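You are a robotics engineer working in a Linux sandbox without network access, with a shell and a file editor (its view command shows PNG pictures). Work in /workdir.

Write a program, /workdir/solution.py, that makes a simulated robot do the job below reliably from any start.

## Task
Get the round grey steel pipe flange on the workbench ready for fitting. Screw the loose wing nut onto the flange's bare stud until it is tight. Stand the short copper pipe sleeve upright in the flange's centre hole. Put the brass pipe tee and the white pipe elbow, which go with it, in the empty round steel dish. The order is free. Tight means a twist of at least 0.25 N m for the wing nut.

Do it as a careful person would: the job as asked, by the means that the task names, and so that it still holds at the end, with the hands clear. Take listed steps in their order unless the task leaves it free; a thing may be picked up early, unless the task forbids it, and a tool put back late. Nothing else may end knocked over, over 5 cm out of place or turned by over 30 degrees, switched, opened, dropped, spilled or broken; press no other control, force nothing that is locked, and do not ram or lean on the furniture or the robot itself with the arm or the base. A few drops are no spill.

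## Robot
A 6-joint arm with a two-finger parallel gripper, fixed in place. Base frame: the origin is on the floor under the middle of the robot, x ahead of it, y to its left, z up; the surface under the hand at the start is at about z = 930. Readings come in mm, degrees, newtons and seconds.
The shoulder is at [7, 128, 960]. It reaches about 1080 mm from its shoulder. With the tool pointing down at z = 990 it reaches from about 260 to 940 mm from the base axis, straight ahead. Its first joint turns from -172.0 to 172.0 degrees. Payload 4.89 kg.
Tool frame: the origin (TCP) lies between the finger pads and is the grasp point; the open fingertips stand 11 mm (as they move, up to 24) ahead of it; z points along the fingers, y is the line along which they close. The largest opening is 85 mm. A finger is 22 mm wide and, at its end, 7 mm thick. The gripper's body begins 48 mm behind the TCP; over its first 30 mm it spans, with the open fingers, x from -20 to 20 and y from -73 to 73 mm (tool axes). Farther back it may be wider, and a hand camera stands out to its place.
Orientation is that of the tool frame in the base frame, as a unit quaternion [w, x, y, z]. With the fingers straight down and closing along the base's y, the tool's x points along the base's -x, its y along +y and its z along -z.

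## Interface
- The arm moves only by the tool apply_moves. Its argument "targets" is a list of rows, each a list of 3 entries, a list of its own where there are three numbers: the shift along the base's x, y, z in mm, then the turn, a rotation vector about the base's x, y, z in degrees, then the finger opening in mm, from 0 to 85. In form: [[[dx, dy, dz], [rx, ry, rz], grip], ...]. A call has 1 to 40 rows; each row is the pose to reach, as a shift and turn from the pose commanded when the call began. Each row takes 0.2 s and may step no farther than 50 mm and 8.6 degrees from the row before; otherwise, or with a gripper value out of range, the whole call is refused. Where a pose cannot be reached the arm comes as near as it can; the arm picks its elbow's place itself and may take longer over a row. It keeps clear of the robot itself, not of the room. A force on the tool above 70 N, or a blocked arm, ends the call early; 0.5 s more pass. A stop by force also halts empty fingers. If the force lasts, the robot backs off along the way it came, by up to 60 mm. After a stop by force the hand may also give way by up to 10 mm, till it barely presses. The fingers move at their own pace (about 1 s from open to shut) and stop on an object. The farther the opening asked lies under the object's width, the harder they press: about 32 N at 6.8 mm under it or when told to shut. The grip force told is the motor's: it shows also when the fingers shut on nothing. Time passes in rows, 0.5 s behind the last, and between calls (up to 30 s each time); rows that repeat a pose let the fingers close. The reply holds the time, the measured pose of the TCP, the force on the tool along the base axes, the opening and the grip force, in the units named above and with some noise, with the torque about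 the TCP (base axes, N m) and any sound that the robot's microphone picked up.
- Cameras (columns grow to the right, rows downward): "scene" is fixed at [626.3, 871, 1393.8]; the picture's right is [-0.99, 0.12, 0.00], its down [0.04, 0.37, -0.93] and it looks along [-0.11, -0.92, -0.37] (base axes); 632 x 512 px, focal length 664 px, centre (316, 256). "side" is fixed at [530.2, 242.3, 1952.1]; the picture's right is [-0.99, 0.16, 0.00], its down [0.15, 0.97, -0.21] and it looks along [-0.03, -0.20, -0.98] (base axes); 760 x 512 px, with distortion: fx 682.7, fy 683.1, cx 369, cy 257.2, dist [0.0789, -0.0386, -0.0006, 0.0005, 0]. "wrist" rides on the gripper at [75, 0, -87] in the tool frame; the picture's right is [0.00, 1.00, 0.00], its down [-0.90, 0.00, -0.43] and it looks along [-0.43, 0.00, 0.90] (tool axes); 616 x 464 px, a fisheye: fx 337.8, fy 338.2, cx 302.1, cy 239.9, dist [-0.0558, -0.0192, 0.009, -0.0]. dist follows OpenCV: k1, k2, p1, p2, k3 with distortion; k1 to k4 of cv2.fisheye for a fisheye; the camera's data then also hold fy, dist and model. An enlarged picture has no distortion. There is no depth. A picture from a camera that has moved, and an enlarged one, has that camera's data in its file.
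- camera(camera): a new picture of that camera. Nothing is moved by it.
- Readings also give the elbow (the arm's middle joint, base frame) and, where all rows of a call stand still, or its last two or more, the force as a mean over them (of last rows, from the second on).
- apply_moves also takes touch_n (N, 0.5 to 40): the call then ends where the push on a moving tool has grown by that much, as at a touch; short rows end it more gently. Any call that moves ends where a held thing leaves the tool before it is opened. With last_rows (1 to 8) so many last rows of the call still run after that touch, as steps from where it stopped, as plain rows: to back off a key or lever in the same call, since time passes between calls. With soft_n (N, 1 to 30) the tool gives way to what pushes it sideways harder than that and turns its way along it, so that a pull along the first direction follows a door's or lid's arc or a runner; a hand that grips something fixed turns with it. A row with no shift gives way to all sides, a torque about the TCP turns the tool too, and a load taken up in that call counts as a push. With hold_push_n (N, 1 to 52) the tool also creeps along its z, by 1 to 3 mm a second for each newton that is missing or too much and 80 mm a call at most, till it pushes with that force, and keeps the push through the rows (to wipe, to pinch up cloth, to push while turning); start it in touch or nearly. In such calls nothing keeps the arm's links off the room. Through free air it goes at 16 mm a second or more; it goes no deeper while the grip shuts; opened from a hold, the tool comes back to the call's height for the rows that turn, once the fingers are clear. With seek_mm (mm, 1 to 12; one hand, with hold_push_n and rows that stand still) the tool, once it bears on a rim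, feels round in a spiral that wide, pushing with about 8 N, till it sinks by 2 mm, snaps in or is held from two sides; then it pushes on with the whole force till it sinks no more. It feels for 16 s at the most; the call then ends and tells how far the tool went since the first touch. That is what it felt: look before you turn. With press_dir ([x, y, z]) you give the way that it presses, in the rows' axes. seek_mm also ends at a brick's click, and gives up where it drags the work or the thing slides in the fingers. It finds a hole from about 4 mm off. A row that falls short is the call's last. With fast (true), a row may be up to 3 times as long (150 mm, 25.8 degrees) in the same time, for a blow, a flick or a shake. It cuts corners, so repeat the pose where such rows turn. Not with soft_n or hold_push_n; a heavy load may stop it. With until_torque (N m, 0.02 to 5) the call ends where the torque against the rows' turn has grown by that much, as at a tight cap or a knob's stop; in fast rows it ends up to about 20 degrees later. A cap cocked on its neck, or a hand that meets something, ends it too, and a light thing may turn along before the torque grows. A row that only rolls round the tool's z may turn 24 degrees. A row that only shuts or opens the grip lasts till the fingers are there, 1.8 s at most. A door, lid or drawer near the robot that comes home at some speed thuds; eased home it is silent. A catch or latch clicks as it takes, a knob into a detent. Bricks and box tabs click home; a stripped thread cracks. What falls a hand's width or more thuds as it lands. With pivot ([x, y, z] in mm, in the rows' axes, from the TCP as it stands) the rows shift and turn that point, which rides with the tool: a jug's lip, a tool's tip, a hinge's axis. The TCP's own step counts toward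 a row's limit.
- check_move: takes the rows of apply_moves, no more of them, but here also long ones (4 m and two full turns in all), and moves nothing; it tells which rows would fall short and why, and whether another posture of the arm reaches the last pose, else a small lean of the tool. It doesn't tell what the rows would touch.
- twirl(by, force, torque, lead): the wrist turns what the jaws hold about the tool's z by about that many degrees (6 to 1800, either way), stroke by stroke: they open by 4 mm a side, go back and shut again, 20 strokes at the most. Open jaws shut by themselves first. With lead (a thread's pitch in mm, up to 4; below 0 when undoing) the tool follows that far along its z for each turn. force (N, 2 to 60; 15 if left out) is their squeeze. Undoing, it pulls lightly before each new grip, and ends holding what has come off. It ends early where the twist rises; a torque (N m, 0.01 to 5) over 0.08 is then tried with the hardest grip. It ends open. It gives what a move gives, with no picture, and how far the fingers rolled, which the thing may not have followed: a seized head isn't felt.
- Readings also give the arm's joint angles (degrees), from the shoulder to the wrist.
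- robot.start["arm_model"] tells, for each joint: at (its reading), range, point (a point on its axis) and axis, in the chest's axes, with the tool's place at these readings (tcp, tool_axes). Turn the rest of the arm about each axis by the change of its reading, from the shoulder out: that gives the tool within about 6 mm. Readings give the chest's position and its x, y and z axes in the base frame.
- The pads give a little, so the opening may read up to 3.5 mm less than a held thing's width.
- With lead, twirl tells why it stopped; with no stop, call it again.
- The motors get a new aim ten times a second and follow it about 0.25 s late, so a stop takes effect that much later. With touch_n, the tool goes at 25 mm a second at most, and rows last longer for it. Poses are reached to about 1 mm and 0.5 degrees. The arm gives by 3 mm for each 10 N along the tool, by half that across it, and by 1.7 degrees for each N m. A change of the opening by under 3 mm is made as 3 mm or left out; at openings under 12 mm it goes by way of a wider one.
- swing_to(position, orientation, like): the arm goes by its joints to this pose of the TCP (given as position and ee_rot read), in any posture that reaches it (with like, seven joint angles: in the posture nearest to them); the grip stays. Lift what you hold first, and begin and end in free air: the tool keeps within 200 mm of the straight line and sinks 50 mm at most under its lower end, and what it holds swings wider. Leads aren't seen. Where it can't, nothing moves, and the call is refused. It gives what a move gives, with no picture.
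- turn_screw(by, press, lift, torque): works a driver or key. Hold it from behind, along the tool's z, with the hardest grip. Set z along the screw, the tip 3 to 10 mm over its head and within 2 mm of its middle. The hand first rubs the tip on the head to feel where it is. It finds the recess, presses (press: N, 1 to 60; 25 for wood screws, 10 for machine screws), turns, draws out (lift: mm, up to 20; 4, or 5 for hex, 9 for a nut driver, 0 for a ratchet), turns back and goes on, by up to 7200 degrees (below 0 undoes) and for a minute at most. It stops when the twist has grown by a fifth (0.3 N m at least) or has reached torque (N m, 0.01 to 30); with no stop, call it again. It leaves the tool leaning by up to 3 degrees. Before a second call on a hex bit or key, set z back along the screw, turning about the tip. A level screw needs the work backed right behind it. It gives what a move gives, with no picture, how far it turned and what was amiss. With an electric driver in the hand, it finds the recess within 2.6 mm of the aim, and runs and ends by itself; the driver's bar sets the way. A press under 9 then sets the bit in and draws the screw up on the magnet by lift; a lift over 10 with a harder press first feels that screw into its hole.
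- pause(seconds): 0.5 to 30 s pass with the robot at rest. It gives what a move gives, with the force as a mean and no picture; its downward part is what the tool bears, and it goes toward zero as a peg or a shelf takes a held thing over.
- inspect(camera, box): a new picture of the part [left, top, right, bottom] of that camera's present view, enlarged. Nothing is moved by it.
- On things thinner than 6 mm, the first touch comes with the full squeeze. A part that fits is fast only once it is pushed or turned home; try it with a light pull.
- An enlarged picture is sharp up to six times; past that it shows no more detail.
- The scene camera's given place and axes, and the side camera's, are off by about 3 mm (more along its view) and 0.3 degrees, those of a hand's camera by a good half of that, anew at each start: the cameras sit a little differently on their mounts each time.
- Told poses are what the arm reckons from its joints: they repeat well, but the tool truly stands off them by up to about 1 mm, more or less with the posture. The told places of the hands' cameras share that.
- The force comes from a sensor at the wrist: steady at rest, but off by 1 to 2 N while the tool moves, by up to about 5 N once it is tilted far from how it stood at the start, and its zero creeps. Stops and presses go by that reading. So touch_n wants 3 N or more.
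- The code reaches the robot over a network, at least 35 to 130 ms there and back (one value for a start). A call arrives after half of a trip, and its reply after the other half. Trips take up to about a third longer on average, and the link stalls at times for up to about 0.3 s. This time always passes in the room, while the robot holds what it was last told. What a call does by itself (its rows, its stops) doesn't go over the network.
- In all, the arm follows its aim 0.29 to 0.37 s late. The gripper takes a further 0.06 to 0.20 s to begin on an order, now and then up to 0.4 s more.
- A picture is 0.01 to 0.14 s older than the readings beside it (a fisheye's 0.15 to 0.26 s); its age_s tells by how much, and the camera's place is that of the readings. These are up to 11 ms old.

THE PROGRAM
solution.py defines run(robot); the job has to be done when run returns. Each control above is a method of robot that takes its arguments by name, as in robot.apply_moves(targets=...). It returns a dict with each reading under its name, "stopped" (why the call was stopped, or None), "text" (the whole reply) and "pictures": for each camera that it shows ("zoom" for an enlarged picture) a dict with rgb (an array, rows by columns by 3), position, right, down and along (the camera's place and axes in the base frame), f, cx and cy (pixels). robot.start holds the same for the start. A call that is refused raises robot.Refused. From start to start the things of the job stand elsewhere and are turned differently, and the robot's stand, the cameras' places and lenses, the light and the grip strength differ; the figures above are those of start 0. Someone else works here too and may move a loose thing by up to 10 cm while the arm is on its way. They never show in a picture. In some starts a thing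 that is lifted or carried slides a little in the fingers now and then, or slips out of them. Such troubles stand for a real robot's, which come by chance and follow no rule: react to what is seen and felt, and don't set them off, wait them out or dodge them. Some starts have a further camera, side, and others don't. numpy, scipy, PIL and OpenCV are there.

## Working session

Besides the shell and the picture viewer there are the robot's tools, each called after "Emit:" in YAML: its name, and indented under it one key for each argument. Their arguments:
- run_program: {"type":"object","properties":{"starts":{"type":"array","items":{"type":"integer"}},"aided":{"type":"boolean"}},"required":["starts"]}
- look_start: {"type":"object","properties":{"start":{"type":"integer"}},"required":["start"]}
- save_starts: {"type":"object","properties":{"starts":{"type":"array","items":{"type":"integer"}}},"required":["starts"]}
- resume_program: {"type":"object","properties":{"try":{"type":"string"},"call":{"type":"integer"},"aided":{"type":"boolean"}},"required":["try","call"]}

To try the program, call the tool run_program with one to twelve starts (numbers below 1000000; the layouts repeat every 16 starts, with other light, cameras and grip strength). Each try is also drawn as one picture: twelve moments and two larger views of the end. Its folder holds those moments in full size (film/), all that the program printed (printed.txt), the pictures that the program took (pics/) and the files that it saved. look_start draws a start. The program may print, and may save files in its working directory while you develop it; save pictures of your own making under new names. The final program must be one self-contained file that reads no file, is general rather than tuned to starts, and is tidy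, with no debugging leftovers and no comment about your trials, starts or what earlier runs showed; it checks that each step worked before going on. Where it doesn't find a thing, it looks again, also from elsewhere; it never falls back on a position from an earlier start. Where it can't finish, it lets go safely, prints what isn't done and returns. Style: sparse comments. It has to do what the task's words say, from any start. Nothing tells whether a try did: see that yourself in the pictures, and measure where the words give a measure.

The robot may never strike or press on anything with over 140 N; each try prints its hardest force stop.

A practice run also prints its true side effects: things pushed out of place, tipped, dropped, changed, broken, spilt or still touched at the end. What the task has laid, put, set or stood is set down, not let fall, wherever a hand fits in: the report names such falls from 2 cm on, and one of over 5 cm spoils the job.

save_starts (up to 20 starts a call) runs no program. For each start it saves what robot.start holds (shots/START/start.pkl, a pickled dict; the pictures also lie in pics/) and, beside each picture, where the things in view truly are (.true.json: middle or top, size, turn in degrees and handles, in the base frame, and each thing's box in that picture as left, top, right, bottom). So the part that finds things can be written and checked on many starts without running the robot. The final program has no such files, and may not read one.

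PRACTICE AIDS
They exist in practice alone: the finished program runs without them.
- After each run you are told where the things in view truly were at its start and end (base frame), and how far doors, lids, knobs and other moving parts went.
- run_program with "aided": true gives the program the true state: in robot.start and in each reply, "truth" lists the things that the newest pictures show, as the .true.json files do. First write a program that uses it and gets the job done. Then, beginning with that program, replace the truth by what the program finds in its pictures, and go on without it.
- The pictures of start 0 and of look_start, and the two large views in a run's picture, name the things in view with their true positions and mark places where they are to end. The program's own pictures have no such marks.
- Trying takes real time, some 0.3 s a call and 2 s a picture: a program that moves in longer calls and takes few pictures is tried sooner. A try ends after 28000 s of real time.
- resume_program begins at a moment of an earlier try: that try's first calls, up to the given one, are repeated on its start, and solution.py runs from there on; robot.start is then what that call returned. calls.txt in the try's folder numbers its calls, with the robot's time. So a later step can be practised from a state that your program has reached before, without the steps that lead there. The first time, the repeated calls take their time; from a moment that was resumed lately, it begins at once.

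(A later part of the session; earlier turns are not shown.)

```bash
cd /workdir && sed -n 620,1175p solution.py
```

```text
        return name in self.things and apart(point, self.things[name].pos) < radius

    def supports(self, name, point, reach=0.0):
        """Heights at which a thing may rest near a point."""
        if name in ("flange", "dish"):
            return [BENCH]
        if self.inside("dish", point, 45):
            return [BENCH + 2]
        radius = apart(point, self.things["flange"].pos) if "flange" in self.things else np.inf
        tops = [] if 12 + reach <= radius < 58 - reach else [BENCH]
        if 12 - reach <= radius < 58 + reach:
            tops.append(BENCH + FLANGE_TOP)
            if name == "nut" and apart(point, self.stud()) < 4 + reach:
                tops.append(BENCH + FLANGE_TOP + 8)
        return tops

    def close_up(self, name, point, reach):
        pic = self.photo(at(point, BENCH + CUES[name][0]), SHAPES[name].radius + reach + 10)
        return dict(pic, others=[(SHAPES[n], pose) for n, pose in self.things.items() if n != name and name in TASKS])

    def identify(self, name, point, reach):
        """Fit a thing within reach of a point, from where the hand is, and remember it."""
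        shape, known, rots, pic = SHAPES[name], self.things.get(name), None, self.close_up(name, point, reach)
        if name == "flange" and known and (self.nut_taken or self.hold):
            rots = [turn(a * UP) @ known.rot for a in range(-78, 79, 6)]
        poses = [p for top in self.supports(name, point, reach) for p in match(pic, shape, point, top, reach, rots)]
        if known and known.score and apart(known.pos, point) < reach:
            poses.append(refine([pic], shape, known))
        if name not in TASKS and self.lens_error is None:
            poses = [p._replace(score=refine_distance(pic, shape, p, 0.001).score) for p in poses]
        return self.accept(name, poses, pic)

    def accept(self, name, poses, pic):
        """Remember the best credible pose; less proof is needed where the thing is expected."""
        known = self.things.get(name)
        for pose in sorted(poses, key=lambda p: -p.score):
            expected = known and known.score and apart(pose.pos, known.pos) < 4
            if name in ("tee", "elbow"):
                expected = expected or self.inside("dish", pose.pos, 35)
            elif name == "nut" and "flange" in self.things and apart(pose.pos + 6 * pose.rot[:, 2], self.stud(1)) < 11:
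                continue
            fits = pose.score > (0.33 if expected else 0.45)
            if fits and (self.hold or colour_share(pic, name, pose, self.wood) > 0.25):
                self.things[name] = pose
                return pose
        return None

    def search_tumbled(self, name, point):
        pics = []
        for side in (-40, 40):
            self.travel(self.viewpoint(point + side * Y), 85)
            pics.append(self.close_up(name, point, 65))
        return self.accept(name, match_tumbled(pics, SHAPES[name], point, 65), pics[-1])

    def spot(self, name, pic, promise=0.0):
        """Try the likely places in a whole picture that was taken from where the hand is."""
        points = [point for value, point in candidates(pic, name, self.wood) if value > promise]
        return any(self.identify(name, point, 20) for point in points)

    def outlooks(self):
        for k, x in enumerate((480, 630, 780)):
            for y in (100, 270, 440, 610)[::(-1) ** k] + (-70,) * (k == 2):
                options = [np.array([x, y, BENCH + 260, 0.5 * bearing([x, y]), pitch]) for pitch in (0, 10, 20, 30)]
                place = next((p for p in options if skeleton(p, 85)[0] > 0), None)
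                if place is not None and self.strain(place, 85) < 50:
                    yield place

    def first_look(self):
        """Move out over the bench, away from the forearm's side, and learn the wood's tone and the post's place."""
        start, place = self.arm.place, np.array([480, 100, BENCH + 260, -25, 0])
        self.move(np.r_[start[0], max(start[1], place[1]), start[2:]], place, opening=85)
        pic, P = self.photo(), lattice(CELL, BENCH)[:, :, 0]
        near = in_view(pic, P) & (apart(P, place[:3] + 60 * X) < 200)
        self.wood = np.median(sample(tone(pic["rgb"]), project(pic, P))[near], 0)
        self.post = find_post(pic, self.wood)

    def survey(self):
        """Pass over the bench, finding the things and mapping the clutter."""
        views = []
        for place in self.outlooks():
            self.travel(place, 85)
            pic = self.photo()
            views.append((pic["position"], *bare_bench(pic, self.wood)))
            for name in SHAPES:
                if name not in self.things:
                    self.spot(name, pic, PROMISE[name])
        self.space = free_space(views, self.things)

    def viewpoint(self, point, yaws=YAWS):
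        places = [np.r_[at(point, BENCH + 12) - frame(yaw, pitch) @ [60, 0, 105], yaw, pitch]
                  for yaw in yaws for pitch in (0, 12, 24, 36, -15)]
        return self.easiest(places, [abs(p[4]) + 0.1 * abs(p[3]) for p in places], 85)

    def look_at(self, name):
        self.travel(self.viewpoint(self.things[name].pos), 85)
        return self.identify(name, self.things[name].pos, 20)

    def locate(self, name):
        """Look closely at a thing; if it is not where it was, look around, and then over the whole bench."""
        last = self.things[name].pos if name in self.things else self.arm.place
        if name in self.things and (self.look_at(name) or self.spot(name, self.photo()) and self.look_at(name)):
            return self.things[name]
        for place in sorted(self.outlooks(), key=lambda p: apart(p[:3] + 60 * heading(p[3]), last)):
            self.travel(place, 85)
            if self.spot(name, self.photo()) and self.look_at(name):
                return self.things[name]
        for near in (name, "flange", "dish"):
            if name in TASKS and near in self.things and self.search_tumbled(name, self.things[near].pos):
                return self.things[name]
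        raise Setback(f"the {name} was not found")

    def calibrate(self):
        """Find how far the camera sits from its told place, from three sides of the flange."""
        flange, rows, found = self.locate("flange"), [], []
        middle = bearing(flange.pos - BASE)
        for offset in (-90, 0, 80):
            self.travel(self.viewpoint(flange.pos, middle + offset * np.array([1.0, 0.75, 0.5])))
            pic = self.photo(at(flange.pos, BENCH + FLANGE_TOP), 78)
            pose = best_of(match(pic, SHAPES["flange"], flange.pos, BENCH, 10, [flange.rot]))
            pose = refine_distance(pic, SHAPES["flange"], pose)
            rows.append(np.c_[X, Y, -pic["hand"]])
            found.append(pose.pos - BENCH * UP)
        rows, found = np.concatenate(rows), np.concatenate(found)
        solution = np.linalg.lstsq(rows, found, rcond=None)[0]
        if np.abs(rows @ solution - found).max() > 2.0:
            raise Setback("the flange did not stay put")
        self.lens_error = solution[2:]

    # Moving

    def gap(self, balls, skip=()):
        """The clearance of balls from the known things."""
        gaps = [SHAPES[n].distance((balls[..., :3] - p.pos) @ p.rot) - balls[..., 3]
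                for n, p in self.things.items() if n not in skip]
        return np.min(gaps, 0).min(-1) if gaps else np.inf

    def room(self, points):
        """How far points on the bench are from its edges and from all that stands on it."""
        cells = (points[:, :2] - AREA[0]) / CELL
        clutter = ndimage.map_coordinates(self.space[..., 0], cells.T, order=1, mode="nearest")
        return np.min([clutter] + [apart(points, p.pos) - SHAPES[n].radius for n, p in self.things.items()], 0)

    def strain(self, place, width, room=5.0, skip=None):
        """Zero for an easy place; it grows near the arm's limits, the post, the clutter and known things."""
        slack, balls = skeleton(place, width)
        if self.post is not None:
            slack = min(slack + EASE, (apart(balls, self.post + 10 * X) - balls[:, 3]).min() - 28) - EASE
        cost = 2 * max(0.0, -slack) + 50 * max(0.0, -slack - 15)
        if self.space is not None:
            cells = (balls[:, :3] - [*AREA[0], BENCH + CELL / 2]) / CELL
            over = np.maximum(0, cells[:, 2] - self.space.shape[2]) * CELL
            beside = np.maximum(0, ndimage.map_coordinates(self.space, cells.T, order=1, mode="nearest"))
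            cost += 2 * max(0.0, room - (np.hypot(beside, over) - balls[:, 3]).min())
        if skip is not None:
            body = balls[:-len(finger_balls(width))]
            cost += 10 * max(0.0, 2 - self.gap(balls, skip)) + 10 * max(0.0, BENCH + 8 - min(body[:, 2] - body[:, 3]))
        return cost

    def easiest(self, places, costs, width, **options):
        best, least = None, np.inf
        for k in np.argsort(costs, kind="stable"):
            if costs[k] >= least:
                break
            cost = costs[k] + self.strain(places[k], width, **options)
            if cost < least:
                best, least = places[k], cost
        return best

    def move(self, *waypoints, **options):
        """A move that should meet nothing, and lose nothing."""
        done = self.arm.go(*waypoints, **options)
        self.check_hold()
        if not done and "touch_n" not in options:
            raise Setback("the hand was stopped on its way")
        return done

    def check_hold(self):
        now = self.arm.now
        if self.hold and (now["grip_width"] < 0.4 * self.hold.width or "left the tool" in (now["stopped"] or "")):
            name = self.hold.name
            self.things[name], self.hold = self.held(), None
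            self.robot.pause(seconds=2)
            raise Setback(f"the {name} slipped out")

    def held(self):
        hand = self.arm.pose
        return Pose(hand.pos + hand.rot @ self.hold.pos, hand.rot @ self.hold.rot)

    def travel(self, goal, opening=None):
        """Go up, across and down, by the easiest way; what is held is carried low and over bare bench."""
        start, width = self.arm.place, self.hold.width if self.hold else max(self.arm.opening, opening or 0)
        if np.abs(goal - start).max() < 2:
            return self.move(goal, opening=opening)
        floor = max(start[2], goal[2], 0 if self.hold else BENCH + 95)
        vias = [None] + [np.array(v) for v in product(range(430, 800, 70), range(-110, 600, 70))]
        routes = []
        lifts = [lift for lift in (0, 25, 60, 120, -50, -100) if lift >= 0 or floor + lift > BENCH + 95]
        for lift, via in product(lifts, vias):
            ends = [np.r_[p[:2], floor + lift, p[3:]] for p in (start, goal)]
            corners = ends if via is None else [ends[0], np.r_[via, ends[0][2:]], np.r_[via, ends[1][2:]], ends[1]]
            cost = (1.0 if self.hold else 0.1) * abs(lift) + (via is not None)
            for a, b in zip(corners, corners[1:]):
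                crowded = (self.room(np.linspace(a, b, 20)) < 30).mean() if self.hold else 0.0
                cost += (0.05 + 0.12 * crowded) * apart(a, b)
            routes.append((cost, corners))
        best, least = None, np.inf
        present = self.strain(start, width, 15)
        spare = max(present, self.strain(goal, width, 15))
        for cost, corners in sorted(routes, key=lambda r: r[0]):
            if cost + spare >= least:
                break
            worst = spare
            for place in (p for a, b in zip(corners, corners[1:]) for p in [a, *between(a, b, 30, 20)]):
                worst = max(worst, self.strain(place, width, 15))
                if cost + worst >= least:
                    break
            else:
                best, least = corners, cost + worst
        if least > present + 600:
            raise Setback("there is no safe way there")
        self.move(*best, goal, step=22 if self.hold else 40, opening=opening)

    def with_part_at(self, point, yaw, pitch):
        return np.r_[point - frame(yaw, pitch) @ self.hold.pos, yaw, pitch]

    def with_part_over(self, point, height, yaw, pitch):
        """The place at which the held part's lowest point is at a height."""
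        depth = SHAPES[self.hold.name].depth(frame(yaw, pitch) @ self.hold.rot)
        return self.with_part_at(at(point, height + depth), yaw, pitch)

    # Picking up and putting down

    def plan_grasp(self, name, pose):
        """The best place of the hand, the width to expect, and the pitch at which to set the part down."""
        tipped = name in ("nut", "sleeve") and not stands(name, pose)
        floor = pose.pos[2] - SHAPES[name].depth(pose.rot)
        options = []
        for grip, side in product(GRIPS["tipped " + name if tipped else name], (-1, 1)):
            across, point = side * pose.rot @ grip.across, pose.pos + pose.rot @ grip.point
            yaw = wrap(bearing(across) - 90)
            if abs(across[2]) > (0.2 if name == "sleeve" else 0.6):
                continue
            pitches = [(p, p, abs(p) + 100 * tipped + 20 * (p != 0 and name in ("nut", "sleeve")))
                       for p in (0, 10, -10, 20, -20, 30, -30)]
            if tipped and not grip.across[2]:
                tilt = np.degrees(np.arctan2(pose.rot[:, 2] @ heading(yaw), pose.rot[2, 2]))
                for lean, p in product([tilt, wrap(tilt + 180)] if name == "sleeve" else [tilt], (40, 30, -50, -60)):
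                    if -85 < p + lean < 65 and abs(lean) > 60:
                        pitches.append((p, np.clip(p + lean, -60, 40), abs(p + lean)))
            for (pitch, then, effort), extra in product(pitches, (0, 3)):
                ahead = frame(yaw, pitch)[:, 2]
                z = max(point[2] - 6, floor + 1.2 + 11 * abs(np.sin(np.radians(pitch)))) + extra
                tip = at(point + ahead * max(0.0, (z - point[2]) / ahead[2]), z)
                place = np.r_[tip - ahead * tip_ahead(grip.width), yaw, pitch]
                cost = grip.bias + effort + 50 * abs(across[2]) + (10 if tipped else 4) * extra + 0.05 * abs(yaw)
                cost += sum(30 for missed in self.missed if np.abs(place - missed).max() < 8)
                cost += self.strain(place, grip.width + 14, skip=[name])
                cost += max(self.strain(raised(standoff(place), dz), grip.width + 14) for dz in (0, 35))
                options.append((cost, place, grip.width, then))
        if not options or min(o[0] for o in options) > 600:
            raise Setback(f"the {name} cannot be gripped where it lies")
        return min(options, key=lambda o: o[0])[1:]

    def pick(self, name):
        if self.missed and self.things[name].score < 0.55:
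            self.search_tumbled(name, self.things[name].pos)
        pose = self.things[name]
        for _ in range(3):
            place, width, then = self.plan_grasp(name, pose)
            self.missed.append(place)
            self.travel(standoff(place), width + 14)
            before, pose = pose, self.confirm(name)
            swing = wrap(bearing(pose.rot @ before.rot[0]), SHAPES[name].period(pose.rot))
            if apart(pose.pos, before.pos) < 4 and abs(swing) < 12 and pose.rot[2] @ before.rot[2] > 0.9:
                break
        else:
            raise Setback(f"the {name} does not lie still")
        pose = Pose(pose.pos, turn(swing * UP) @ before.rot)
        place = np.r_[pose.pos + turn(swing * UP) @ (place[:3] - before.pos), place[3] + swing, place[4]]
        self.move(backed(place, 26), rest=0)
        if not self.move(place, step=5, touch_n=5) and np.linalg.norm(self.arm.pose.pos - place[:3]) > 3.5:
            raise Setback(f"the fingers met something beside the {name}")
        self.arm.grip(width + 1)
        felt = self.arm.grip(0)
        if not 0.6 * width < felt < width + 6:
            self.arm.grip(width + 14)
            raise Setback(f"the {name} was not gripped properly")
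        hand = self.arm.pose
        self.hold = Hold(name, (pose.pos - hand.pos) @ hand.rot, hand.rot.T @ pose.rot, felt, then)
        del self.things[name]
        self.missed.clear()
        lift = max(10.0, CARRY_HEIGHT - pose.pos[2] + SHAPES[name].depth(pose.rot))
        self.move(raised(self.arm.place, lift), step=15, rest=0)

    def let_go(self, spread=8.0):
        name, width = self.hold.name, self.hold.width
        self.things[name], self.hold = self.held(), None
        self.arm.grip(width + spread)
        back = backed(self.arm.place, 25)
        self.move(back, raised(back, 30), step=10, rest=0)

    def park(self):
        """Set the held part down on a free patch of the bench, the right way up."""
        here, pitch = self.held().pos, self.hold.pitch
        points = lattice(3 * CELL, BENCH).reshape(-1, 3)
        costs = 0.1 * apart(points, here) + 0.5 * np.maximum(0, apart(points, [560, 250]) - 180)
        costs += 2 * np.maximum(0, 65 - self.room(points))
        options = [(costs[k] + 0.03 * abs(yaw - self.arm.place[3]), points[k], yaw)
                   for k in np.argsort(costs)[:25] for yaw in YAWS]
        places = [self.with_part_over(point, BENCH, yaw, pitch) for _, point, yaw in options]
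        place = self.easiest(places, [o[0] for o in options], self.hold.width + 8, room=12.0, skip=[])
        self.travel(raised(place, CARRY_HEIGHT - BENCH))
        self.move(raised(place, 12), step=15, rest=0)
        self.move(raised(place, -3), step=3, touch_n=4)
        self.let_go(12.0)

    def fetch_upright(self, name):
        """Take a part by its round body from straight above, first shifting it or standing it up if that is needed."""
        for _ in range(3):
            self.pick(name)
            if abs(self.arm.place[4]) < 5 and stands(name, self.held()) and abs(self.hold.width - 16) < 3:
                return
            self.park()
            self.locate(name)
        raise Setback(f"the {name} could not be taken from above")

    def confirm(self, name):
        if not self.identify(name, self.things[name].pos, 14):
            raise Setback(f"the {name} has moved")
        return self.things[name]

    # The dish

    def dish_place(self, yaws=YAWS, tilts=(0, 8, 16, 24, -8, -16)):
        """Where to open the hand in the dish: low, clear of the wall and the other part, and leaving room."""
        hold, dish = self.hold, self.things["dish"].pos
        skin = SHAPES[hold.name].skin[::2] @ hold.rot.T + hold.pos
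        balls = np.r_[np.c_[skin, np.zeros(len(skin))], finger_balls(hold.width + 6)]
        offsets = np.array(list(product(range(-24, 25, 3), range(-24, 25, 3), (0, 6, 12))))
        offsets = offsets[apart(offsets, [0, 0]) < 25]
        others = [n for n in self.things if n != "dish" and self.inside("dish", self.things[n].pos, 50)]
        skip = [n for n in self.things if n not in others + ["dish"]]
        places, costs = [], []
        for yaw, tilt in product(yaws, tilts):
            rot = frame(yaw, hold.pitch + tilt)
            around = np.c_[(balls[:, :3] - hold.pos) @ rot.T, balls[:, 3]]
            centres = dish + offsets + (2.5 - (around[:, 2] - around[:, 3]).min()) * UP
            if self.strain(self.with_part_at(centres[len(centres) // 2], yaw, hold.pitch + tilt), hold.width) > 600:
                continue
            gaps = self.gap(around + np.c_[centres, np.zeros(len(centres))][:, None], skip)
            merit = np.minimum(gaps, 4) if others else 0.8 * apart(offsets, [0, 0])
            cost = 6 * np.maximum(0, 1.5 - gaps) + offsets[:, 2] - merit
            places.append(self.with_part_at(centres[cost.argmin()], yaw, hold.pitch + tilt))
            effort = 0.4 * abs(tilt) + 0.03 * abs(yaw) + self.strain(raised(places[-1], 40), hold.width)
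            costs.append(cost.min() + effort)
        if not places:
            raise Setback("the dish is out of reach")
        return self.easiest(places, costs, hold.width + 6)

    def stow(self, name):
        self.locate("dish")
        if self.inside("dish", self.locate(name).pos, 42):
            return True
        self.pick(name)
        dish, place = self.things["dish"].pos, self.dish_place()
        hover = self.with_part_over(dish, CARRY_HEIGHT, *place[3:])
        self.travel(np.r_[place[:2], hover[2:]])
        self.confirm("dish")
        place[:3] += self.things["dish"].pos - dish
        self.move(np.r_[place[:2], hover[2] - 8, place[3:]], step=10, rest=0)
        self.move(raised(place, -1), step=4, touch_n=4)
        if self.arm.pose.pos[2] > place[2] + 22:
            self.move(hover, step=10)
            raise Setback(f"the {name} met something above the dish")
        self.let_go(6.0)

    # The flange

    def hover_over_flange(self, point, yaws, costs):
        places = [self.with_part_over(point, CARRY_HEIGHT, wrap(yaw), 0) for yaw in yaws]
        self.travel(self.easiest(places, costs, self.hold.width))
        self.confirm("flange")

    def check_slide(self):
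        """See how the held part sits between the fingers now."""
        shape, hand, pose = SHAPES[self.hold.name], self.arm.pose, self.held()
        pic = dict(self.photo(pose.pos, 32), obscured=False)
        x, y, z = hand.rot.T
        seen = best_of(match(pic, shape, pose.pos, pose.pos[2] - shape.depth(pose.rot), 9, [pose.rot]))
        shift = seen.pos - pose.pos
        if seen.score < 0.5 or abs(shift @ x) > 1.0:
            guesses = [Pose(pose.pos + d, turn(a * y) @ pose.rot) for a in (-12, -6, 0, 6, 12)
                       for d in (shift, 0.5 * shift - 0.7 * (shift @ x) * z)]
            seen = best_of(refine([pic], shape, guess, (x, y, z), (y,), (0.5, 0.25, 0.12), 0.002) for guess in guesses)
        if seen.score < 0.35:
            raise Setback(f"the {self.hold.name} has shifted in the fingers")
        self.hold = self.hold._replace(pos=(seen.pos - hand.pos) @ hand.rot, rot=hand.rot.T @ seen.rot)
        return float(np.degrees(np.arctan2(self.hold.rot[0, 2], -self.hold.rot[2, 2])))

    def slip_nut_on(self):
        self.nut_taken = True
        self.fetch_upright("nut")
        offsets = np.arange(-180, 180, 20)
        outward = bearing(self.stud() - self.things["flange"].pos)
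        self.hover_over_flange(self.stud(), outward + offsets, 0.1 * np.abs(offsets))
        pitch = self.check_slide()
        if abs(pitch) > 15:
            raise Setback("the nut has tilted in the fingers")
        top = self.with_part_at(at(self.stud(), BENCH + STUD_TOP), self.arm.place[3], pitch)
        self.move(raised(top, 4), step=3, angle=3)
        self.move(raised(top, -20), step=3, touch_n=4)
        if self.arm.pose.pos[2] > top[2] - 9:
            self.arm.send([self.arm.place] * 3, hold_push_n=8, seek_mm=4)
            self.check_hold()
        if self.arm.pose.pos[2] > top[2] - 6:
            self.move(raised(top, 8), step=3)
            raise Setback("the nut did not go onto the stud")
        self.let_go(12.0)

    def twist(self):
        return self.arm.now["torque"][2]

    def screw(self):
        """Push the wings round with the fingertips standing on the hub, half a turn at a time."""
        stud, wings = self.stud(), bearing(self.things["nut"].rot[:, 0])
        seated = BENCH + FLANGE_TOP + HUB_HEIGHT + tip_ahead(FORK)
        high, low = bearing(stud - BASE) + [100, -135]
        level, first = seated + 9, None
        for stroke in range(32):
            place = np.r_[at(stud, level + 13), high - (high - wings) % 180, 0]
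            if stroke:
                self.arm.go(np.r_[place[:3], self.arm.place[3:]], rest=0)
                self.move(place, angle=20, opening=FORK)
            else:
                self.travel(place, FORK)
            zero = self.twist()
            untouched = self.move(np.r_[at(stud, seated - 4), place[3:]], step=3, touch_n=4)
            if untouched or self.arm.pose.pos[2] > level + 2.5:
                raise Setback("the fingers missed the nut's hub")
            level = self.arm.pose.pos[2]
            first = first or level
            near = level < seated + 2.5
            pace = dict(angle=8, hold_push_n=12) if near else dict(angle=12, hold_push_n=5)
            if self.arm.go(np.r_[self.arm.place[:3], low, 0], rest=0, until_torque=0.12, **pace):
                if stroke == 7 and level > first - 1.5 and not near:
                    raise Setback("the thread did not catch")
            elif not near:
                self.arm.go(self.arm.place + [0, 0, 0, 100, 0], angle=12, rest=0, hold_push_n=3)
                raise Setback("the nut jammed before its seat")
            elif self.tighten(zero):
                self.tight = True
                return self.move(raised(self.arm.place, 40), step=10)
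            wings = self.arm.place[3] + 7
        raise Setback("the nut did not become tight")

    def roll(self, angle, push):
        self.arm.send([self.arm.place + [0, 0, 0, angle, 0]] * 3, hold_push_n=push)

    def tighten(self, zero):
        """Shut on the stud and turn on in small steps, pressing the flange to the bench so that it stays put."""
        self.arm.go(self.arm.place + [0, 0, 0, 15, 0], rest=0)
        self.arm.grip(0)
        push, twists = 42.0, [0.0]
        self.roll(0, push)
        while twists[-1] < TIGHT and len(twists) < 20 and push < 51:
            self.roll(-3, push)
            twists.append(self.twist() - zero)
            if len(twists) > 3 and 0.2 < twists[-1] < twists[-3] + 0.02:
                push += 4
        for _ in range(4):
            if self.twist() - zero > 0.15:
                self.roll(2, min(push, 46))
        self.arm.go(np.r_[self.arm.pose.pos, self.arm.place[3:]])
        self.arm.grip(24)
        return max(twists) > 0.75 * TIGHT

    def fasten(self, name):
        self.locate("flange")
        pose = self.locate(name)
        if apart(pose.pos, self.stud()) > 4 or not stands(name, pose):
            self.slip_nut_on()
        elif self.tight:
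            return True
        else:
            self.screw()

    def seat(self, name):
        self.locate("flange")
        pose = self.locate(name)
        if self.inside("flange", pose.pos, 10) and stands(name, pose):
            return True
        self.fetch_upright(name)
        offsets = np.array([0, 180, 20, -20, 160, 200, 45, -45, 135, 225])
        yaws = wrap(bearing(self.things["flange"].rot[:, 0]) + offsets)
        self.hover_over_flange(self.things["flange"].pos, yaws, np.abs(wrap(offsets, 180)) + 0.05 * np.abs(yaws))
        pitch = np.clip(self.check_slide(), -10, 10)
        place = self.with_part_over(self.things["flange"].pos, BENCH, self.arm.place[3], pitch)
        lowest = BENCH + FLANGE_TOP + 0.5 + tip_ahead(self.hold.width)
        self.move(raised(place, FLANGE_TOP + 14), step=8)
        self.move(np.r_[place[:2], max(place[2] - 2, lowest), place[3:]], step=3, touch_n=4)
        if self.arm.pose.pos[2] > place[2] + 9:
            self.move(raised(place, CARRY_HEIGHT - BENCH), step=10)
            raise Setback("the sleeve did not go into the hole")
        self.let_go(8.0)

    # The whole

    def recover(self):
        """Come to an empty hand that is clear of the bench."""
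        if self.hold:
            try:
                self.park()
            except Setback:
                pass
        if self.hold:
            self.arm.go(self.with_part_over(self.held().pos, BENCH - 2, *self.arm.place[3:]), step=4, touch_n=4)
            self.things[self.hold.name], width, self.hold = self.held(), self.hold.width, None
            self.arm.grip(width + 12)
        self.arm.go(raised(self.arm.place, max(0.0, BENCH + 95 - self.arm.place[2])), step=10)

    def attempt(self, step, *arguments):
        try:
            return step(*arguments)
        except (Setback, self.robot.Refused) as trouble:
            print(f"Setback: {trouble}.")
            self.recover()
            return False

    def get_bearings(self):
        if self.wood is None:
            self.first_look()
        if self.space is None:
            self.survey()
        self.calibrate()
        return True

    def finish(self, name):
        """Repeat a part's step, which looks first, till it finds nothing left to do or keeps failing."""
        step, outcomes = {"nut": self.fasten, "sleeve": self.seat}.get(name, self.stow), []
        while len(outcomes) < 8 and True not in outcomes and outcomes[-3:] != [False] * 3:
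            outcomes.append(self.attempt(step, name))
        return True in outcomes

    def withdraw(self):
        self.travel(min(self.outlooks(), key=lambda p: apart(p, self.arm.place)))


def run(robot):
    job, left = Job(robot), list(TASKS)
    if any(job.attempt(job.get_bearings) for _ in range(3)) or job.space is not None:
        for _ in range(6):
            before, left = left, [name for name in TASKS if not job.finish(name)]
            if not before and not left:
                break
        job.attempt(job.withdraw)
    print("Not done: " + "; ".join(TASKS[name] for name in left) + "." if left else "All done.")
```

Emit:
run_program:
  starts: [200,201,202,203,204,205,206,207]
  aided: false

```text
start 200: the program ran to its end; ended at 423 s after 214 calls; force stops 0; side effects: none; picture: runs/031_start200/film.png
truly, at the start (base frame, mm): steel flange middle [478.0, 205.0, 950.0], turned 79.0 degrees; copper coupling middle [719.0, 329.0, 940.0], turned -89.0 degrees; plastic elbow middle [619.0, 256.0, 940.0], turned -87.0 degrees; parts dish middle [860.0, 70.0, 946.0], turned 180.0 degrees; brass tee middle [613.0, 359.0, 938.0], turned -103.0 degrees; wing nut middle [485.0, 240.0, 955.0], turned 79.0 degrees; wing nut middle [540.0, 300.0, 940.0], turned 180.0 degrees
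truly, at the end (base frame, mm): steel flange middle [478.0, 205.0, 950.0], turned 78.0 degrees; copper coupling middle [478.0, 203.0, 940.0], turned -13.0 degrees; plastic elbow middle [861.0, 87.0, 944.0], turned -43.0 degrees; parts dish middle [861.0, 68.0, 946.0], turned -180.0 degrees; brass tee middle [870.0, 51.0, 946.0], turned -60.0 degrees; wing nut middle [485.0, 240.0, 955.0], turned 78.0 degrees; wing nut middle [471.0, 169.0, 955.0], turned 79.0 degrees; bulb tester switch middle [789.0, 330.0, 958.0], turned to -0.0 degrees (shut 0.0, open 50.0); water pump pliers middle [699.0, -1.0, 938.0], turned -120.0 degrees; cross-head screwdriver middle [680.0, 510.0, 942.0], turned -85.0 degrees; bulb tester middle [860.0, 330.0, 986.0], turned -90.0 degrees; drafting lamp post middle [387.0, -170.0, 1198.0], turned to 0.0 degrees (shut -60.0, open 60.0)
truly, parts that move: drafting lamp post turns from -60 (shut) to 60 (open) degrees: 0 at the start, 0 to 0 on the way, 0 at the end; drafting lamp switch turns from 0 (shut) to 50 (open) degrees: -0 at the start, -0 to -0 on the way, -0 at the end; bulb tester switch turns from 0 (shut) to 50 (open) degrees: -0 at the start, -0 to -0 on the way, -0 at the end; right wood screw slides from 0 (shut) to 20 (open) mm: 0 at the start, 0 to 0 on the way, 0 at the end; middle wood screw slides from 0 (shut) to 20 (open) mm: 0 at the start, 0 to 0 on the way, 0 at the end; left wood screw slides from 0 (shut) to 20 (open) mm: 0 at the start, 0 to 0 on the way, 0 at the end; cordless screwdriver bit turns from 0 (shut) to 360 (open) degrees: -0 at the start, -0 to -0 on the way, -0 at the end; bench light switch turns from 0 (shut) to 50 (open) degrees: -0 at the start, -0 to -0 on the way, -0 at the end
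All done.

start 201: the program ran to its end; ended at 469 s after 222 calls; force stops 0; side effects: none; picture: runs/031_start201/film.png
truly, at the start (base frame, mm): steel flange middle [702.0, 208.0, 950.0], turned -70.0 degrees; copper coupling middle [693.0, 310.0, 940.0], turned -27.0 degrees; plastic elbow middle [547.0, -128.0, 940.0], turned 109.0 degrees; parts dish middle [855.0, 85.0, 946.0], turned -92.0 degrees; brass tee middle [563.0, 556.0, 938.0], turned -64.0 degrees; drafting lamp post middle [387.0, -220.0, 1198.0], turned to 0.0 degrees (shut -60.0, open 60.0); wing nut middle [540.0, 250.0, 940.0], turned 180.0 degrees; wing nut middle [715.0, 174.0, 955.0], turned -70.0 degrees; drafting lamp switch middle [375.0, -172.0, 960.0], turned to -0.0 degrees (shut 0.0, open 50.0); water pump pliers middle [699.0, -51.0, 938.0], turned -120.0 degrees
truly, at the end (base frame, mm): steel flange middle [702.0, 208.0, 950.0], turned -71.0 degrees; copper coupling middle [702.0, 208.0, 940.0], turned 73.0 degrees; plastic elbow middle [849.0, 67.0, 944.0], turned 122.0 degrees; parts dish middle [854.0, 85.0, 946.0], turned -92.0 degrees; brass tee middle [844.0, 102.0, 948.0], turned 120.0 degrees; bulb tester plug middle [1001.0, 200.0, 1168.0], turned -90.0 degrees; wing nut middle [714.0, 174.0, 955.0], turned -71.0 degrees; light bulb middle [960.0, 80.0, 989.0], turned 180.0 degrees; bulb tester cord middle [970.0, 206.0, 1012.0]; wing nut middle [690.0, 242.0, 956.0], turned -67.0 degrees; bulb tester switch middle [789.0, 280.0, 958.0], turned to -0.0 degrees (shut 0.0, open 50.0); bulb tester middle [860.0, 280.0, 986.0], turned -90.0 degrees; water pump pliers middle [699.0, -51.0, 938.0], turned -120.0 degrees; bulb stand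 middle [960.0, 80.0, 952.0], turned 180.0 degrees; lid middle [900.0, -160.0, 1064.0], turned -100.0 degrees; lid middle [1000.0, -130.0, 1064.0], turned -100.0 degrees
truly, parts that move: drafting lamp post turns from -60 (shut) to 60 (open) degrees: 0 at the start, 0 to 0 on the way, 0 at the end; drafting lamp switch turns from 0 (shut) to 50 (open) degrees: -0 at the start, -0 to -0 on the way, -0 at the end; bulb tester switch turns from 0 (shut) to 50 (open) degrees: -0 at the start, -0 to -0 on the way, -0 at the end; right wood screw slides from 0 (shut) to 20 (open) mm: 0 at the start, 0 to 0 on the way, 0 at the end; middle wood screw slides from 0 (shut) to 20 (open) mm: 0 at the start, 0 to 0 on the way, 0 at the end; left wood screw slides from 0 (shut) to 20 (open) mm: 0 at the start, 0 to 0 on the way, 0 at the end; cordless screwdriver bit turns from 0 (shut) to 360 (open) degrees: -0 at the start, -0 to -0 on the way, -0 at the end; right nail slides from 0 (shut) to 26 (open) mm: 0 at the start, 0 to 0 on the way, 0 at the end
Setback: the elbow has moved.
All done.

start 202: the program ran to its end; ended at 439 s after 217 calls; force stops 0; side effects: none; picture: runs/031_start202/film.png
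truly, at the start (base frame, mm): steel flange middle [695.0, 217.0, 950.0], turned 136.0 degrees; copper coupling middle [420.0, -35.0, 940.0], turned -38.0 degrees; plastic elbow middle [457.0, 229.0, 940.0], turned 88.0 degrees; parts dish middle [855.0, 44.0, 946.0], turned -1.0 degrees; brass tee middle [396.0, 227.0, 938.0], turned 81.0 degrees; drafting lamp post middle [387.0, -220.0, 1198.0], turned to 0.0 degrees (shut -60.0, open 60.0); drafting lamp switch middle [375.0, -172.0, 960.0], turned to -0.0 degrees (shut 0.0, open 50.0); joint compound pail bail middle [575.0, -493.0, 1177.0], turned to -0.0 degrees (shut 0.0, open 248.0)
truly, at the end (base frame, mm): steel flange middle [695.0, 216.0, 950.0], turned 135.0 degrees; copper coupling middle [694.0, 217.0, 940.0], turned -80.0 degrees; plastic elbow middle [854.0, 29.0, 944.0], turned 137.0 degrees; parts dish middle [855.0, 44.0, 946.0], turned -1.0 degrees; brass tee middle [852.0, 64.0, 947.0], turned -54.0 degrees; bulb tester plug middle [1001.0, 200.0, 1168.0], turned -90.0 degrees; bulb tester switch middle [789.0, 280.0, 958.0], turned to -0.0 degrees (shut 0.0, open 50.0); bulb tester middle [860.0, 280.0, 986.0], turned -90.0 degrees; wing nut middle [720.0, 191.0, 955.0], turned 156.0 degrees; wing nut middle [669.0, 241.0, 955.0], turned 135.0 degrees; bulb tester cord middle [970.0, 206.0, 1012.0]; light bulb middle [960.0, 80.0, 989.0], turned 180.0 degrees; bulb stand middle [960.0, 80.0, 952.0], turned 180.0 degrees; cross-head screwdriver middle [680.0, 460.0, 942.0], turned -85.0 degrees; cordless screwdriver bit middle [941.0, 540.0, 964.0], turned to -0.0 degrees (shut 0.0, open 360.0); cordless screwdriver trigger middle [990.0, 540.0, 992.0], slid to -0.0 (shut 0.0, open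 4.0)
truly, parts that move: drafting lamp post turns from -60 (shut) to 60 (open) degrees: 0 at the start, 0 to 0 on the way, 0 at the end; drafting lamp switch turns from 0 (shut) to 50 (open) degrees: -0 at the start, -0 to -0 on the way, -0 at the end; joint compound pail bail turns from 0 (shut) to 248 (open) degrees: -0 at the start, -0 to -0 on the way, -0 at the end; bulb tester switch turns from 0 (shut) to 50 (open) degrees: -0 at the start, -0 to -0 on the way, -0 at the end; right wood screw slides from 0 (shut) to 20 (open) mm: 0 at the start, 0 to 0 on the way, 0 at the end; middle wood screw slides from 0 (shut) to 20 (open) mm: 0 at the start, 0 to 0 on the way, 0 at the end; left wood screw slides from 0 (shut) to 20 (open) mm: 0 at the start, 0 to 0 on the way, 0 at the end; right nail slides from 0 (shut) to 26 (open) mm: 0 at the start, 0 to 0 on the way, 0 at the end
All done.

start 203: the program ran to its end; ended at 412 s after 219 calls; force stops 0; side effects: none; picture: runs/031_start203/film.png
truly, at the start (base frame, mm): steel flange middle [753.0, 318.0, 950.0], turned 156.0 degrees; copper coupling middle [530.0, 368.0, 940.0], turned 19.0 degrees; plastic elbow middle [524.0, 138.0, 940.0], turned -175.0 degrees; parts dish middle [917.0, 17.0, 946.0], turned -160.0 degrees; brass tee middle [618.0, 636.0, 938.0], turned -175.0 degrees; wing nut middle [590.0, 300.0, 940.0], turned 180.0 degrees; drafting lamp post middle [437.0, -170.0, 1198.0], turned to 0.0 degrees (shut -60.0, open 60.0); wing nut middle [720.0, 332.0, 955.0], turned 156.0 degrees; drafting lamp switch middle [425.0, -122.0, 960.0], turned to -0.0 degrees (shut 0.0, open 50.0)
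truly, at the end (base frame, mm): steel flange middle [754.0, 318.0, 950.0], turned 155.0 degrees; copper coupling middle [753.0, 319.0, 940.0], turned -19.0 degrees; plastic elbow middle [916.0, 1.0, 944.0], turned 136.0 degrees; parts dish middle [916.0, 20.0, 946.0], turned -159.0 degrees; brass tee middle [905.0, 37.0, 948.0], turned 120.0 degrees; wing nut middle [787.0, 303.0, 955.0], turned -125.0 degrees; bulb tester switch middle [839.0, 330.0, 958.0], turned to -0.0 degrees (shut 0.0, open 50.0); wing nut middle [721.0, 333.0, 955.0], turned 155.0 degrees; bulb tester middle [910.0, 330.0, 986.0], turned -90.0 degrees; bulb tester plug middle [1051.0, 250.0, 1168.0], turned -90.0 degrees; bulb tester cord middle [1020.0, 256.0, 1012.0]; bench light switch middle [1040.0, 450.0, 1234.0], turned to -0.0 degrees (shut 0.0, open 50.0); light bulb middle [1010.0, 130.0, 989.0], turned 180.0 degrees; water pump pliers middle [749.0, -1.0, 938.0], turned -120.0 degrees; bulb stand middle [1010.0, 130.0, 952.0], turned 180.0 degrees; cross-head screwdriver middle [730.0, 510.0, 942.0], turned -85.0 degrees
truly, parts that move: drafting lamp post turns from -60 (shut) to 60 (open) degrees: 0 at the start, 0 to 0 on the way, 0 at the end; drafting lamp switch turns from 0 (shut) to 50 (open) degrees: -0 at the start, -0 to -0 on the way, -0 at the end; bulb tester switch turns from 0 (shut) to 50 (open) degrees: -0 at the start, -0 to -0 on the way, -0 at the end; right wood screw slides from 0 (shut) to 20 (open) mm: 0 at the start, 0 to 0 on the way, 0 at the end; middle wood screw slides from 0 (shut) to 20 (open) mm: 0 at the start, 0 to 0 on the way, 0 at the end; left wood screw slides from 0 (shut) to 20 (open) mm: 0 at the start, 0 to 0 on the way, 0 at the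 end; cordless screwdriver bit turns from 0 (shut) to 360 (open) degrees: -0 at the start, -0 to -0 on the way, -0 at the end; bench light switch turns from 0 (shut) to 50 (open) degrees: -0 at the start, -0 to -0 on the way, -0 at the end
All done.

start 204: the program ran to its end; ended at 423 s after 214 calls; force stops 0; side effects: none; picture: runs/031_start204/film.png
truly, at the start (base frame, mm): steel flange middle [641.0, 166.0, 950.0], turned -77.0 degrees; copper coupling middle [576.0, 15.0, 940.0], turned -66.0 degrees; plastic elbow middle [482.0, -18.0, 940.0], turned -13.0 degrees; parts dish middle [853.0, 108.0, 946.0], turned 179.0 degrees; brass tee middle [588.0, 544.0, 938.0], turned 99.0 degrees; wing nut middle [540.0, 250.0, 940.0], turned -180.0 degrees; drafting lamp post middle [387.0, -220.0, 1198.0], turned to 0.0 degrees (shut -60.0, open 60.0)
truly, at the end (base frame, mm): steel flange middle [640.0, 166.0, 950.0], turned -80.0 degrees; copper coupling middle [640.0, 167.0, 940.0], turned -151.0 degrees; plastic elbow middle [852.0, 126.0, 944.0], turned -44.0 degrees; parts dish middle [852.0, 107.0, 946.0], turned -180.0 degrees; brass tee middle [846.0, 91.0, 942.0], turned 54.0 degrees; wing nut middle [646.0, 130.0, 955.0], turned -80.0 degrees; wing nut middle [634.0, 201.0, 955.0], turned -80.0 degrees; water pump pliers middle [699.0, -51.0, 938.0], turned -120.0 degrees; bulb tester switch middle [788.0, 280.0, 958.0], turned to -0.0 degrees (shut 0.0, open 50.0); bulb tester middle [860.0, 280.0, 986.0], turned -90.0 degrees; bulb tester plug middle [1001.0, 200.0, 1168.0], turned -90.0 degrees; light bulb middle [960.0, 80.0, 989.0], turned 180.0 degrees; lid middle [900.0, -160.0, 1064.0], turned -100.0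 degrees; bulb tester cord middle [969.0, 206.0, 1012.0]; drafting lamp post middle [387.0, -220.0, 1198.0], turned to 0.0 degrees (shut -60.0, open 60.0); bulb stand middle [960.0, 80.0, 952.0], turned -180.0 degrees
truly, parts that move: drafting lamp post turns from -60 (shut) to 60 (open) degrees: 0 at the start, 0 to 0 on the way, 0 at the end; drafting lamp switch turns from 0 (shut) to 50 (open) degrees: -0 at the start, -0 to -0 on the way, -0 at the end; bulb tester switch turns from 0 (shut) to 50 (open) degrees: -0 at the start, -0 to -0 on the way, -0 at the end; right wood screw slides from 0 (shut) to 20 (open) mm: 0 at the start, 0 to 0 on the way, 0 at the end; middle wood screw slides from 0 (shut) to 20 (open) mm: 0 at the start, 0 to 0 on the way, 0 at the end; left wood screw slides from 0 (shut) to 20 (open) mm: 0 at the start, 0 to 0 on the way, 0 at the end; cordless screwdriver bit turns from 0 (shut) to 360 (open) degrees: -0 at the start, -0 to -0 on the way, -0 at the end; right nail slides from 0 (shut) to 26 (open) mm: 0 at the start, 0 to 0 on the way, 0 at the end
All done.

start 205: the program ran to its end; ended at 427 s after 211 calls; force stops 0; side effects: none; picture: runs/031_start205/film.png
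truly, at the start (base frame, mm): steel flange middle [661.0, 152.0, 950.0], turned -74.0 degrees; copper coupling middle [503.0, 37.0, 940.0], turned -82.0 degrees; plastic elbow middle [561.0, -22.0, 940.0], turned -55.0 degrees; parts dish middle [860.0, -30.0, 946.0], turned -180.0 degrees; brass tee middle [442.0, 107.0, 938.0], turned 100.0 degrees; wing nut middle [540.0, 200.0, 940.0], turned -180.0 degrees
truly, at the end (base frame, mm): steel flange middle [661.0, 152.0, 950.0], turned -75.0 degrees; copper coupling middle [661.0, 152.0, 940.0], turned -147.0 degrees; plastic elbow middle [861.0, -14.0, 946.0], turned -40.0 degrees; parts dish middle [862.0, -34.0, 946.0], turned -179.0 degrees; brass tee middle [863.0, -51.0, 942.0], turned 90.0 degrees; bulb tester plug middle [1001.0, 150.0, 1168.0], turned -90.0 degrees; wing nut middle [670.0, 117.0, 955.0], turned -75.0 degrees; bulb tester switch middle [788.0, 230.0, 958.0], turned to -0.0 degrees (shut 0.0, open 50.0); bulb tester cord middle [969.0, 156.0, 1012.0]; bulb tester middle [860.0, 230.0, 986.0], turned -90.0 degrees; light bulb middle [960.0, 30.0, 989.0], turned 180.0 degrees; wing nut middle [651.0, 187.0, 955.0], turned -75.0 degrees; bulb stand middle [960.0, 30.0, 952.0], turned -180.0 degrees; water pump pliers middle [699.0, -101.0, 938.0], turned -120.0 degrees; lid middle [900.0, -210.0, 1064.0], turned -100.0 degrees; lid middle [1000.0, -180.0, 1064.0], turned -100.0 degrees
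truly, parts that move: drafting lamp post turns from -60 (shut) to 60 (open) degrees: 0 at the start, 0 to 0 on the way, 0 at the end; bulb tester switch turns from 0 (shut) to 50 (open) degrees: -0 at the start, -0 to -0 on the way, -0 at the end; drafting lamp switch turns from 0 (shut) to 50 (open) degrees: -0 at the start, -0 to -0 on the way, -0 at the end; right wood screw slides from 0 (shut) to 20 (open) mm: 0 at the start, 0 to 0 on the way, 0 at the end; middle wood screw slides from 0 (shut) to 20 (open) mm: 0 at the start, 0 to 0 on the way, 0 at the end; left wood screw slides from 0 (shut) to 20 (open) mm: 0 at the start, 0 to 0 on the way, 0 at the end; right nail slides from 0 (shut) to 26 (open) mm: 0 at the start, 0 to 0 on the way, 0 at the end; cordless screwdriver bit turns from 0 (shut) to 360 (open) degrees: -0 at the start, -0 to -0 on the way, -0 at the end
All done.

start 206: the program ran to its end; ended at 420 s after 230 calls; force stops 0; side effects: none; picture: runs/031_start206/film.png
truly, at the start (base frame, mm): steel flange middle [641.0, 186.0, 950.0], turned 102.0 degrees; copper coupling middle [734.0, 269.0, 940.0], turned -42.0 degrees; plastic elbow middle [457.0, 60.0, 940.0], turned -9.0 degrees; parts dish middle [860.0, 20.0, 946.0], turned -180.0 degrees; brass tee middle [381.0, 346.0, 938.0], turned -146.0 degrees
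truly, at the end (base frame, mm): steel flange middle [641.0, 186.0, 950.0], turned 101.0 degrees; copper coupling middle [641.0, 187.0, 940.0], turned -114.0 degrees; plastic elbow middle [862.0, 38.0, 944.0], turned -50.0 degrees; parts dish middle [860.0, 20.0, 946.0], turned 180.0 degrees; brass tee middle [851.0, 6.0, 942.0], turned -73.0 degrees; wing nut middle [635.0, 222.0, 955.0], turned 101.0 degrees; wing nut middle [648.0, 151.0, 955.0], turned 101.0 degrees; bulb tester switch middle [788.0, 280.0, 958.0], turned to -0.0 degrees (shut 0.0, open 50.0); bulb tester middle [860.0, 280.0, 986.0], turned -90.0 degrees; cross-head screwdriver middle [680.0, 460.0, 942.0], turned -85.0 degrees; bulb tester cord middle [969.0, 206.0, 1012.0]; water pump pliers middle [699.0, -51.0, 938.0], turned -120.0 degrees; light bulb middle [960.0, 80.0, 989.0], turned 180.0 degrees
truly, parts that move: drafting lamp post turns from -60 (shut) to 60 (open) degrees: 0 at the start, 0 to 0 on the way, 0 at the end; drafting lamp switch turns from 0 (shut) to 50 (open) degrees: -0 at the start, -0 to -0 on the way, -0 at the end; bulb tester switch turns from 0 (shut) to 50 (open) degrees: -0 at the start, -0 to -0 on the way, -0 at the end; right wood screw slides from 0 (shut) to 20 (open) mm: 0 at the start, 0 to 0 on the way, 0 at the end; middle wood screw slides from 0 (shut) to 20 (open) mm: 0 at the start, 0 to 0 on the way, 0 at the end; left wood screw slides from 0 (shut) to 20 (open) mm: 0 at the start, 0 to 0 on the way, 0 at the end; cordless screwdriver bit turns from 0 (shut) to 360 (open) degrees: -0 at the start, -0 to -0 on the way, -0 at the end; right nail slides from 0 (shut) to 26 (open) mm: 0 at the start, 0 to 0 on the way, 0 at the end
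All done.

start 207: the program ran to its end; ended at 420 s after 219 calls; force stops 0; side effects: none; picture: runs/031_start207/film.png
truly, at the start (base frame, mm): steel flange middle [607.0, 157.0, 950.0], turned 169.0 degrees; copper coupling middle [399.0, -62.0, 940.0], turned 32.0 degrees; plastic elbow middle [471.0, -65.0, 940.0], turned 76.0 degrees; parts dish middle [810.0, -30.0, 946.0], turned 180.0 degrees; brass tee middle [449.0, 535.0, 938.0], turned 143.0 degrees; drafting lamp post middle [337.0, -270.0, 1198.0], turned to 0.0 degrees (shut -60.0, open 60.0); water pump pliers middle [649.0, -101.0, 938.0], turned -120.0 degrees; lid middle [850.0, -210.0, 1064.0], turned -100.0 degrees; drafting lamp switch middle [325.0, -222.0, 960.0], turned to -0.0 degrees (shut 0.0, open 50.0); glass jar middle [850.0, -210.0, 999.0], turned -100.0 degrees; wing nut middle [572.0, 164.0, 955.0], turned 169.0 degrees; drafting lamp cord middle [685.0, -407.0, 955.0]; lid middle [950.0, -180.0, 1064.0], turned -100.0 degrees; joint compound pail bail middle [525.0, -543.0, 1177.0], turned to -0.0 degrees (shut 0.0, open 248.0); wing nut middle [490.0, 200.0, 940.0], turned 180.0 degrees; light bulb middle [910.0, 30.0, 989.0], turned 180.0 degrees
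truly, at the end (base frame, mm): steel flange middle [607.0, 157.0, 950.0], turned 168.0 degrees; copper coupling middle [608.0, 156.0, 940.0], turned 15.0 degrees; plastic elbow middle [797.0, -42.0, 944.0], turned 90.0 degrees; parts dish middle [810.0, -29.0, 946.0], turned -180.0 degrees; brass tee middle [829.0, -21.0, 948.0], turned -150.0 degrees; wing nut middle [643.0, 149.0, 955.0], turned 168.0 degrees; wing nut middle [572.0, 164.0, 955.0], turned 168.0 degrees; bulb tester switch middle [738.0, 230.0, 958.0], turned to -0.0 degrees (shut 0.0, open 50.0); bulb tester middle [810.0, 230.0, 986.0], turned -90.0 degrees; water pump pliers middle [649.0, -101.0, 938.0], turned -120.0 degrees; bulb tester plug middle [951.0, 150.0, 1168.0], turned -90.0 degrees; bulb tester cord middle [919.0, 156.0, 1012.0]; light bulb middle [910.0, 30.0, 989.0], turned 180.0 degrees; bulb stand middle [910.0, 30.0, 952.0], turned 180.0 degrees; lid middle [850.0, -210.0, 1064.0], turned -100.0 degrees; bench light switch middle [940.0, 350.0, 1234.0], turned to -0.0 degrees (shut 0.0, open 50.0)
truly, parts that move: drafting lamp post turns from -60 (shut) to 60 (open) degrees: 0 at the start, 0 to 0 on the way, 0 at the end; drafting lamp switch turns from 0 (shut) to 50 (open) degrees: -0 at the start, -0 to -0 on the way, -0 at the end; joint compound pail bail turns from 0 (shut) to 248 (open) degrees: -0 at the start, -0 to -0 on the way, -0 at the end; bulb tester switch turns from 0 (shut) to 50 (open) degrees: -0 at the start, -0 to -0 on the way, -0 at the end; right wood screw slides from 0 (shut) to 20 (open) mm: 0 at the start, 0 to 0 on the way, 0 at the end; middle wood screw slides from 0 (shut) to 20 (open) mm: 0 at the start, 0 to 0 on the way, 0 at the end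; left wood screw slides from 0 (shut) to 20 (open) mm: 0 at the start, 0 to 0 on the way, 0 at the end; right nail slides from 0 (shut) to 26 (open) mm: 0 at the start, 0 to 0 on the way, 0 at the end
All done.
```

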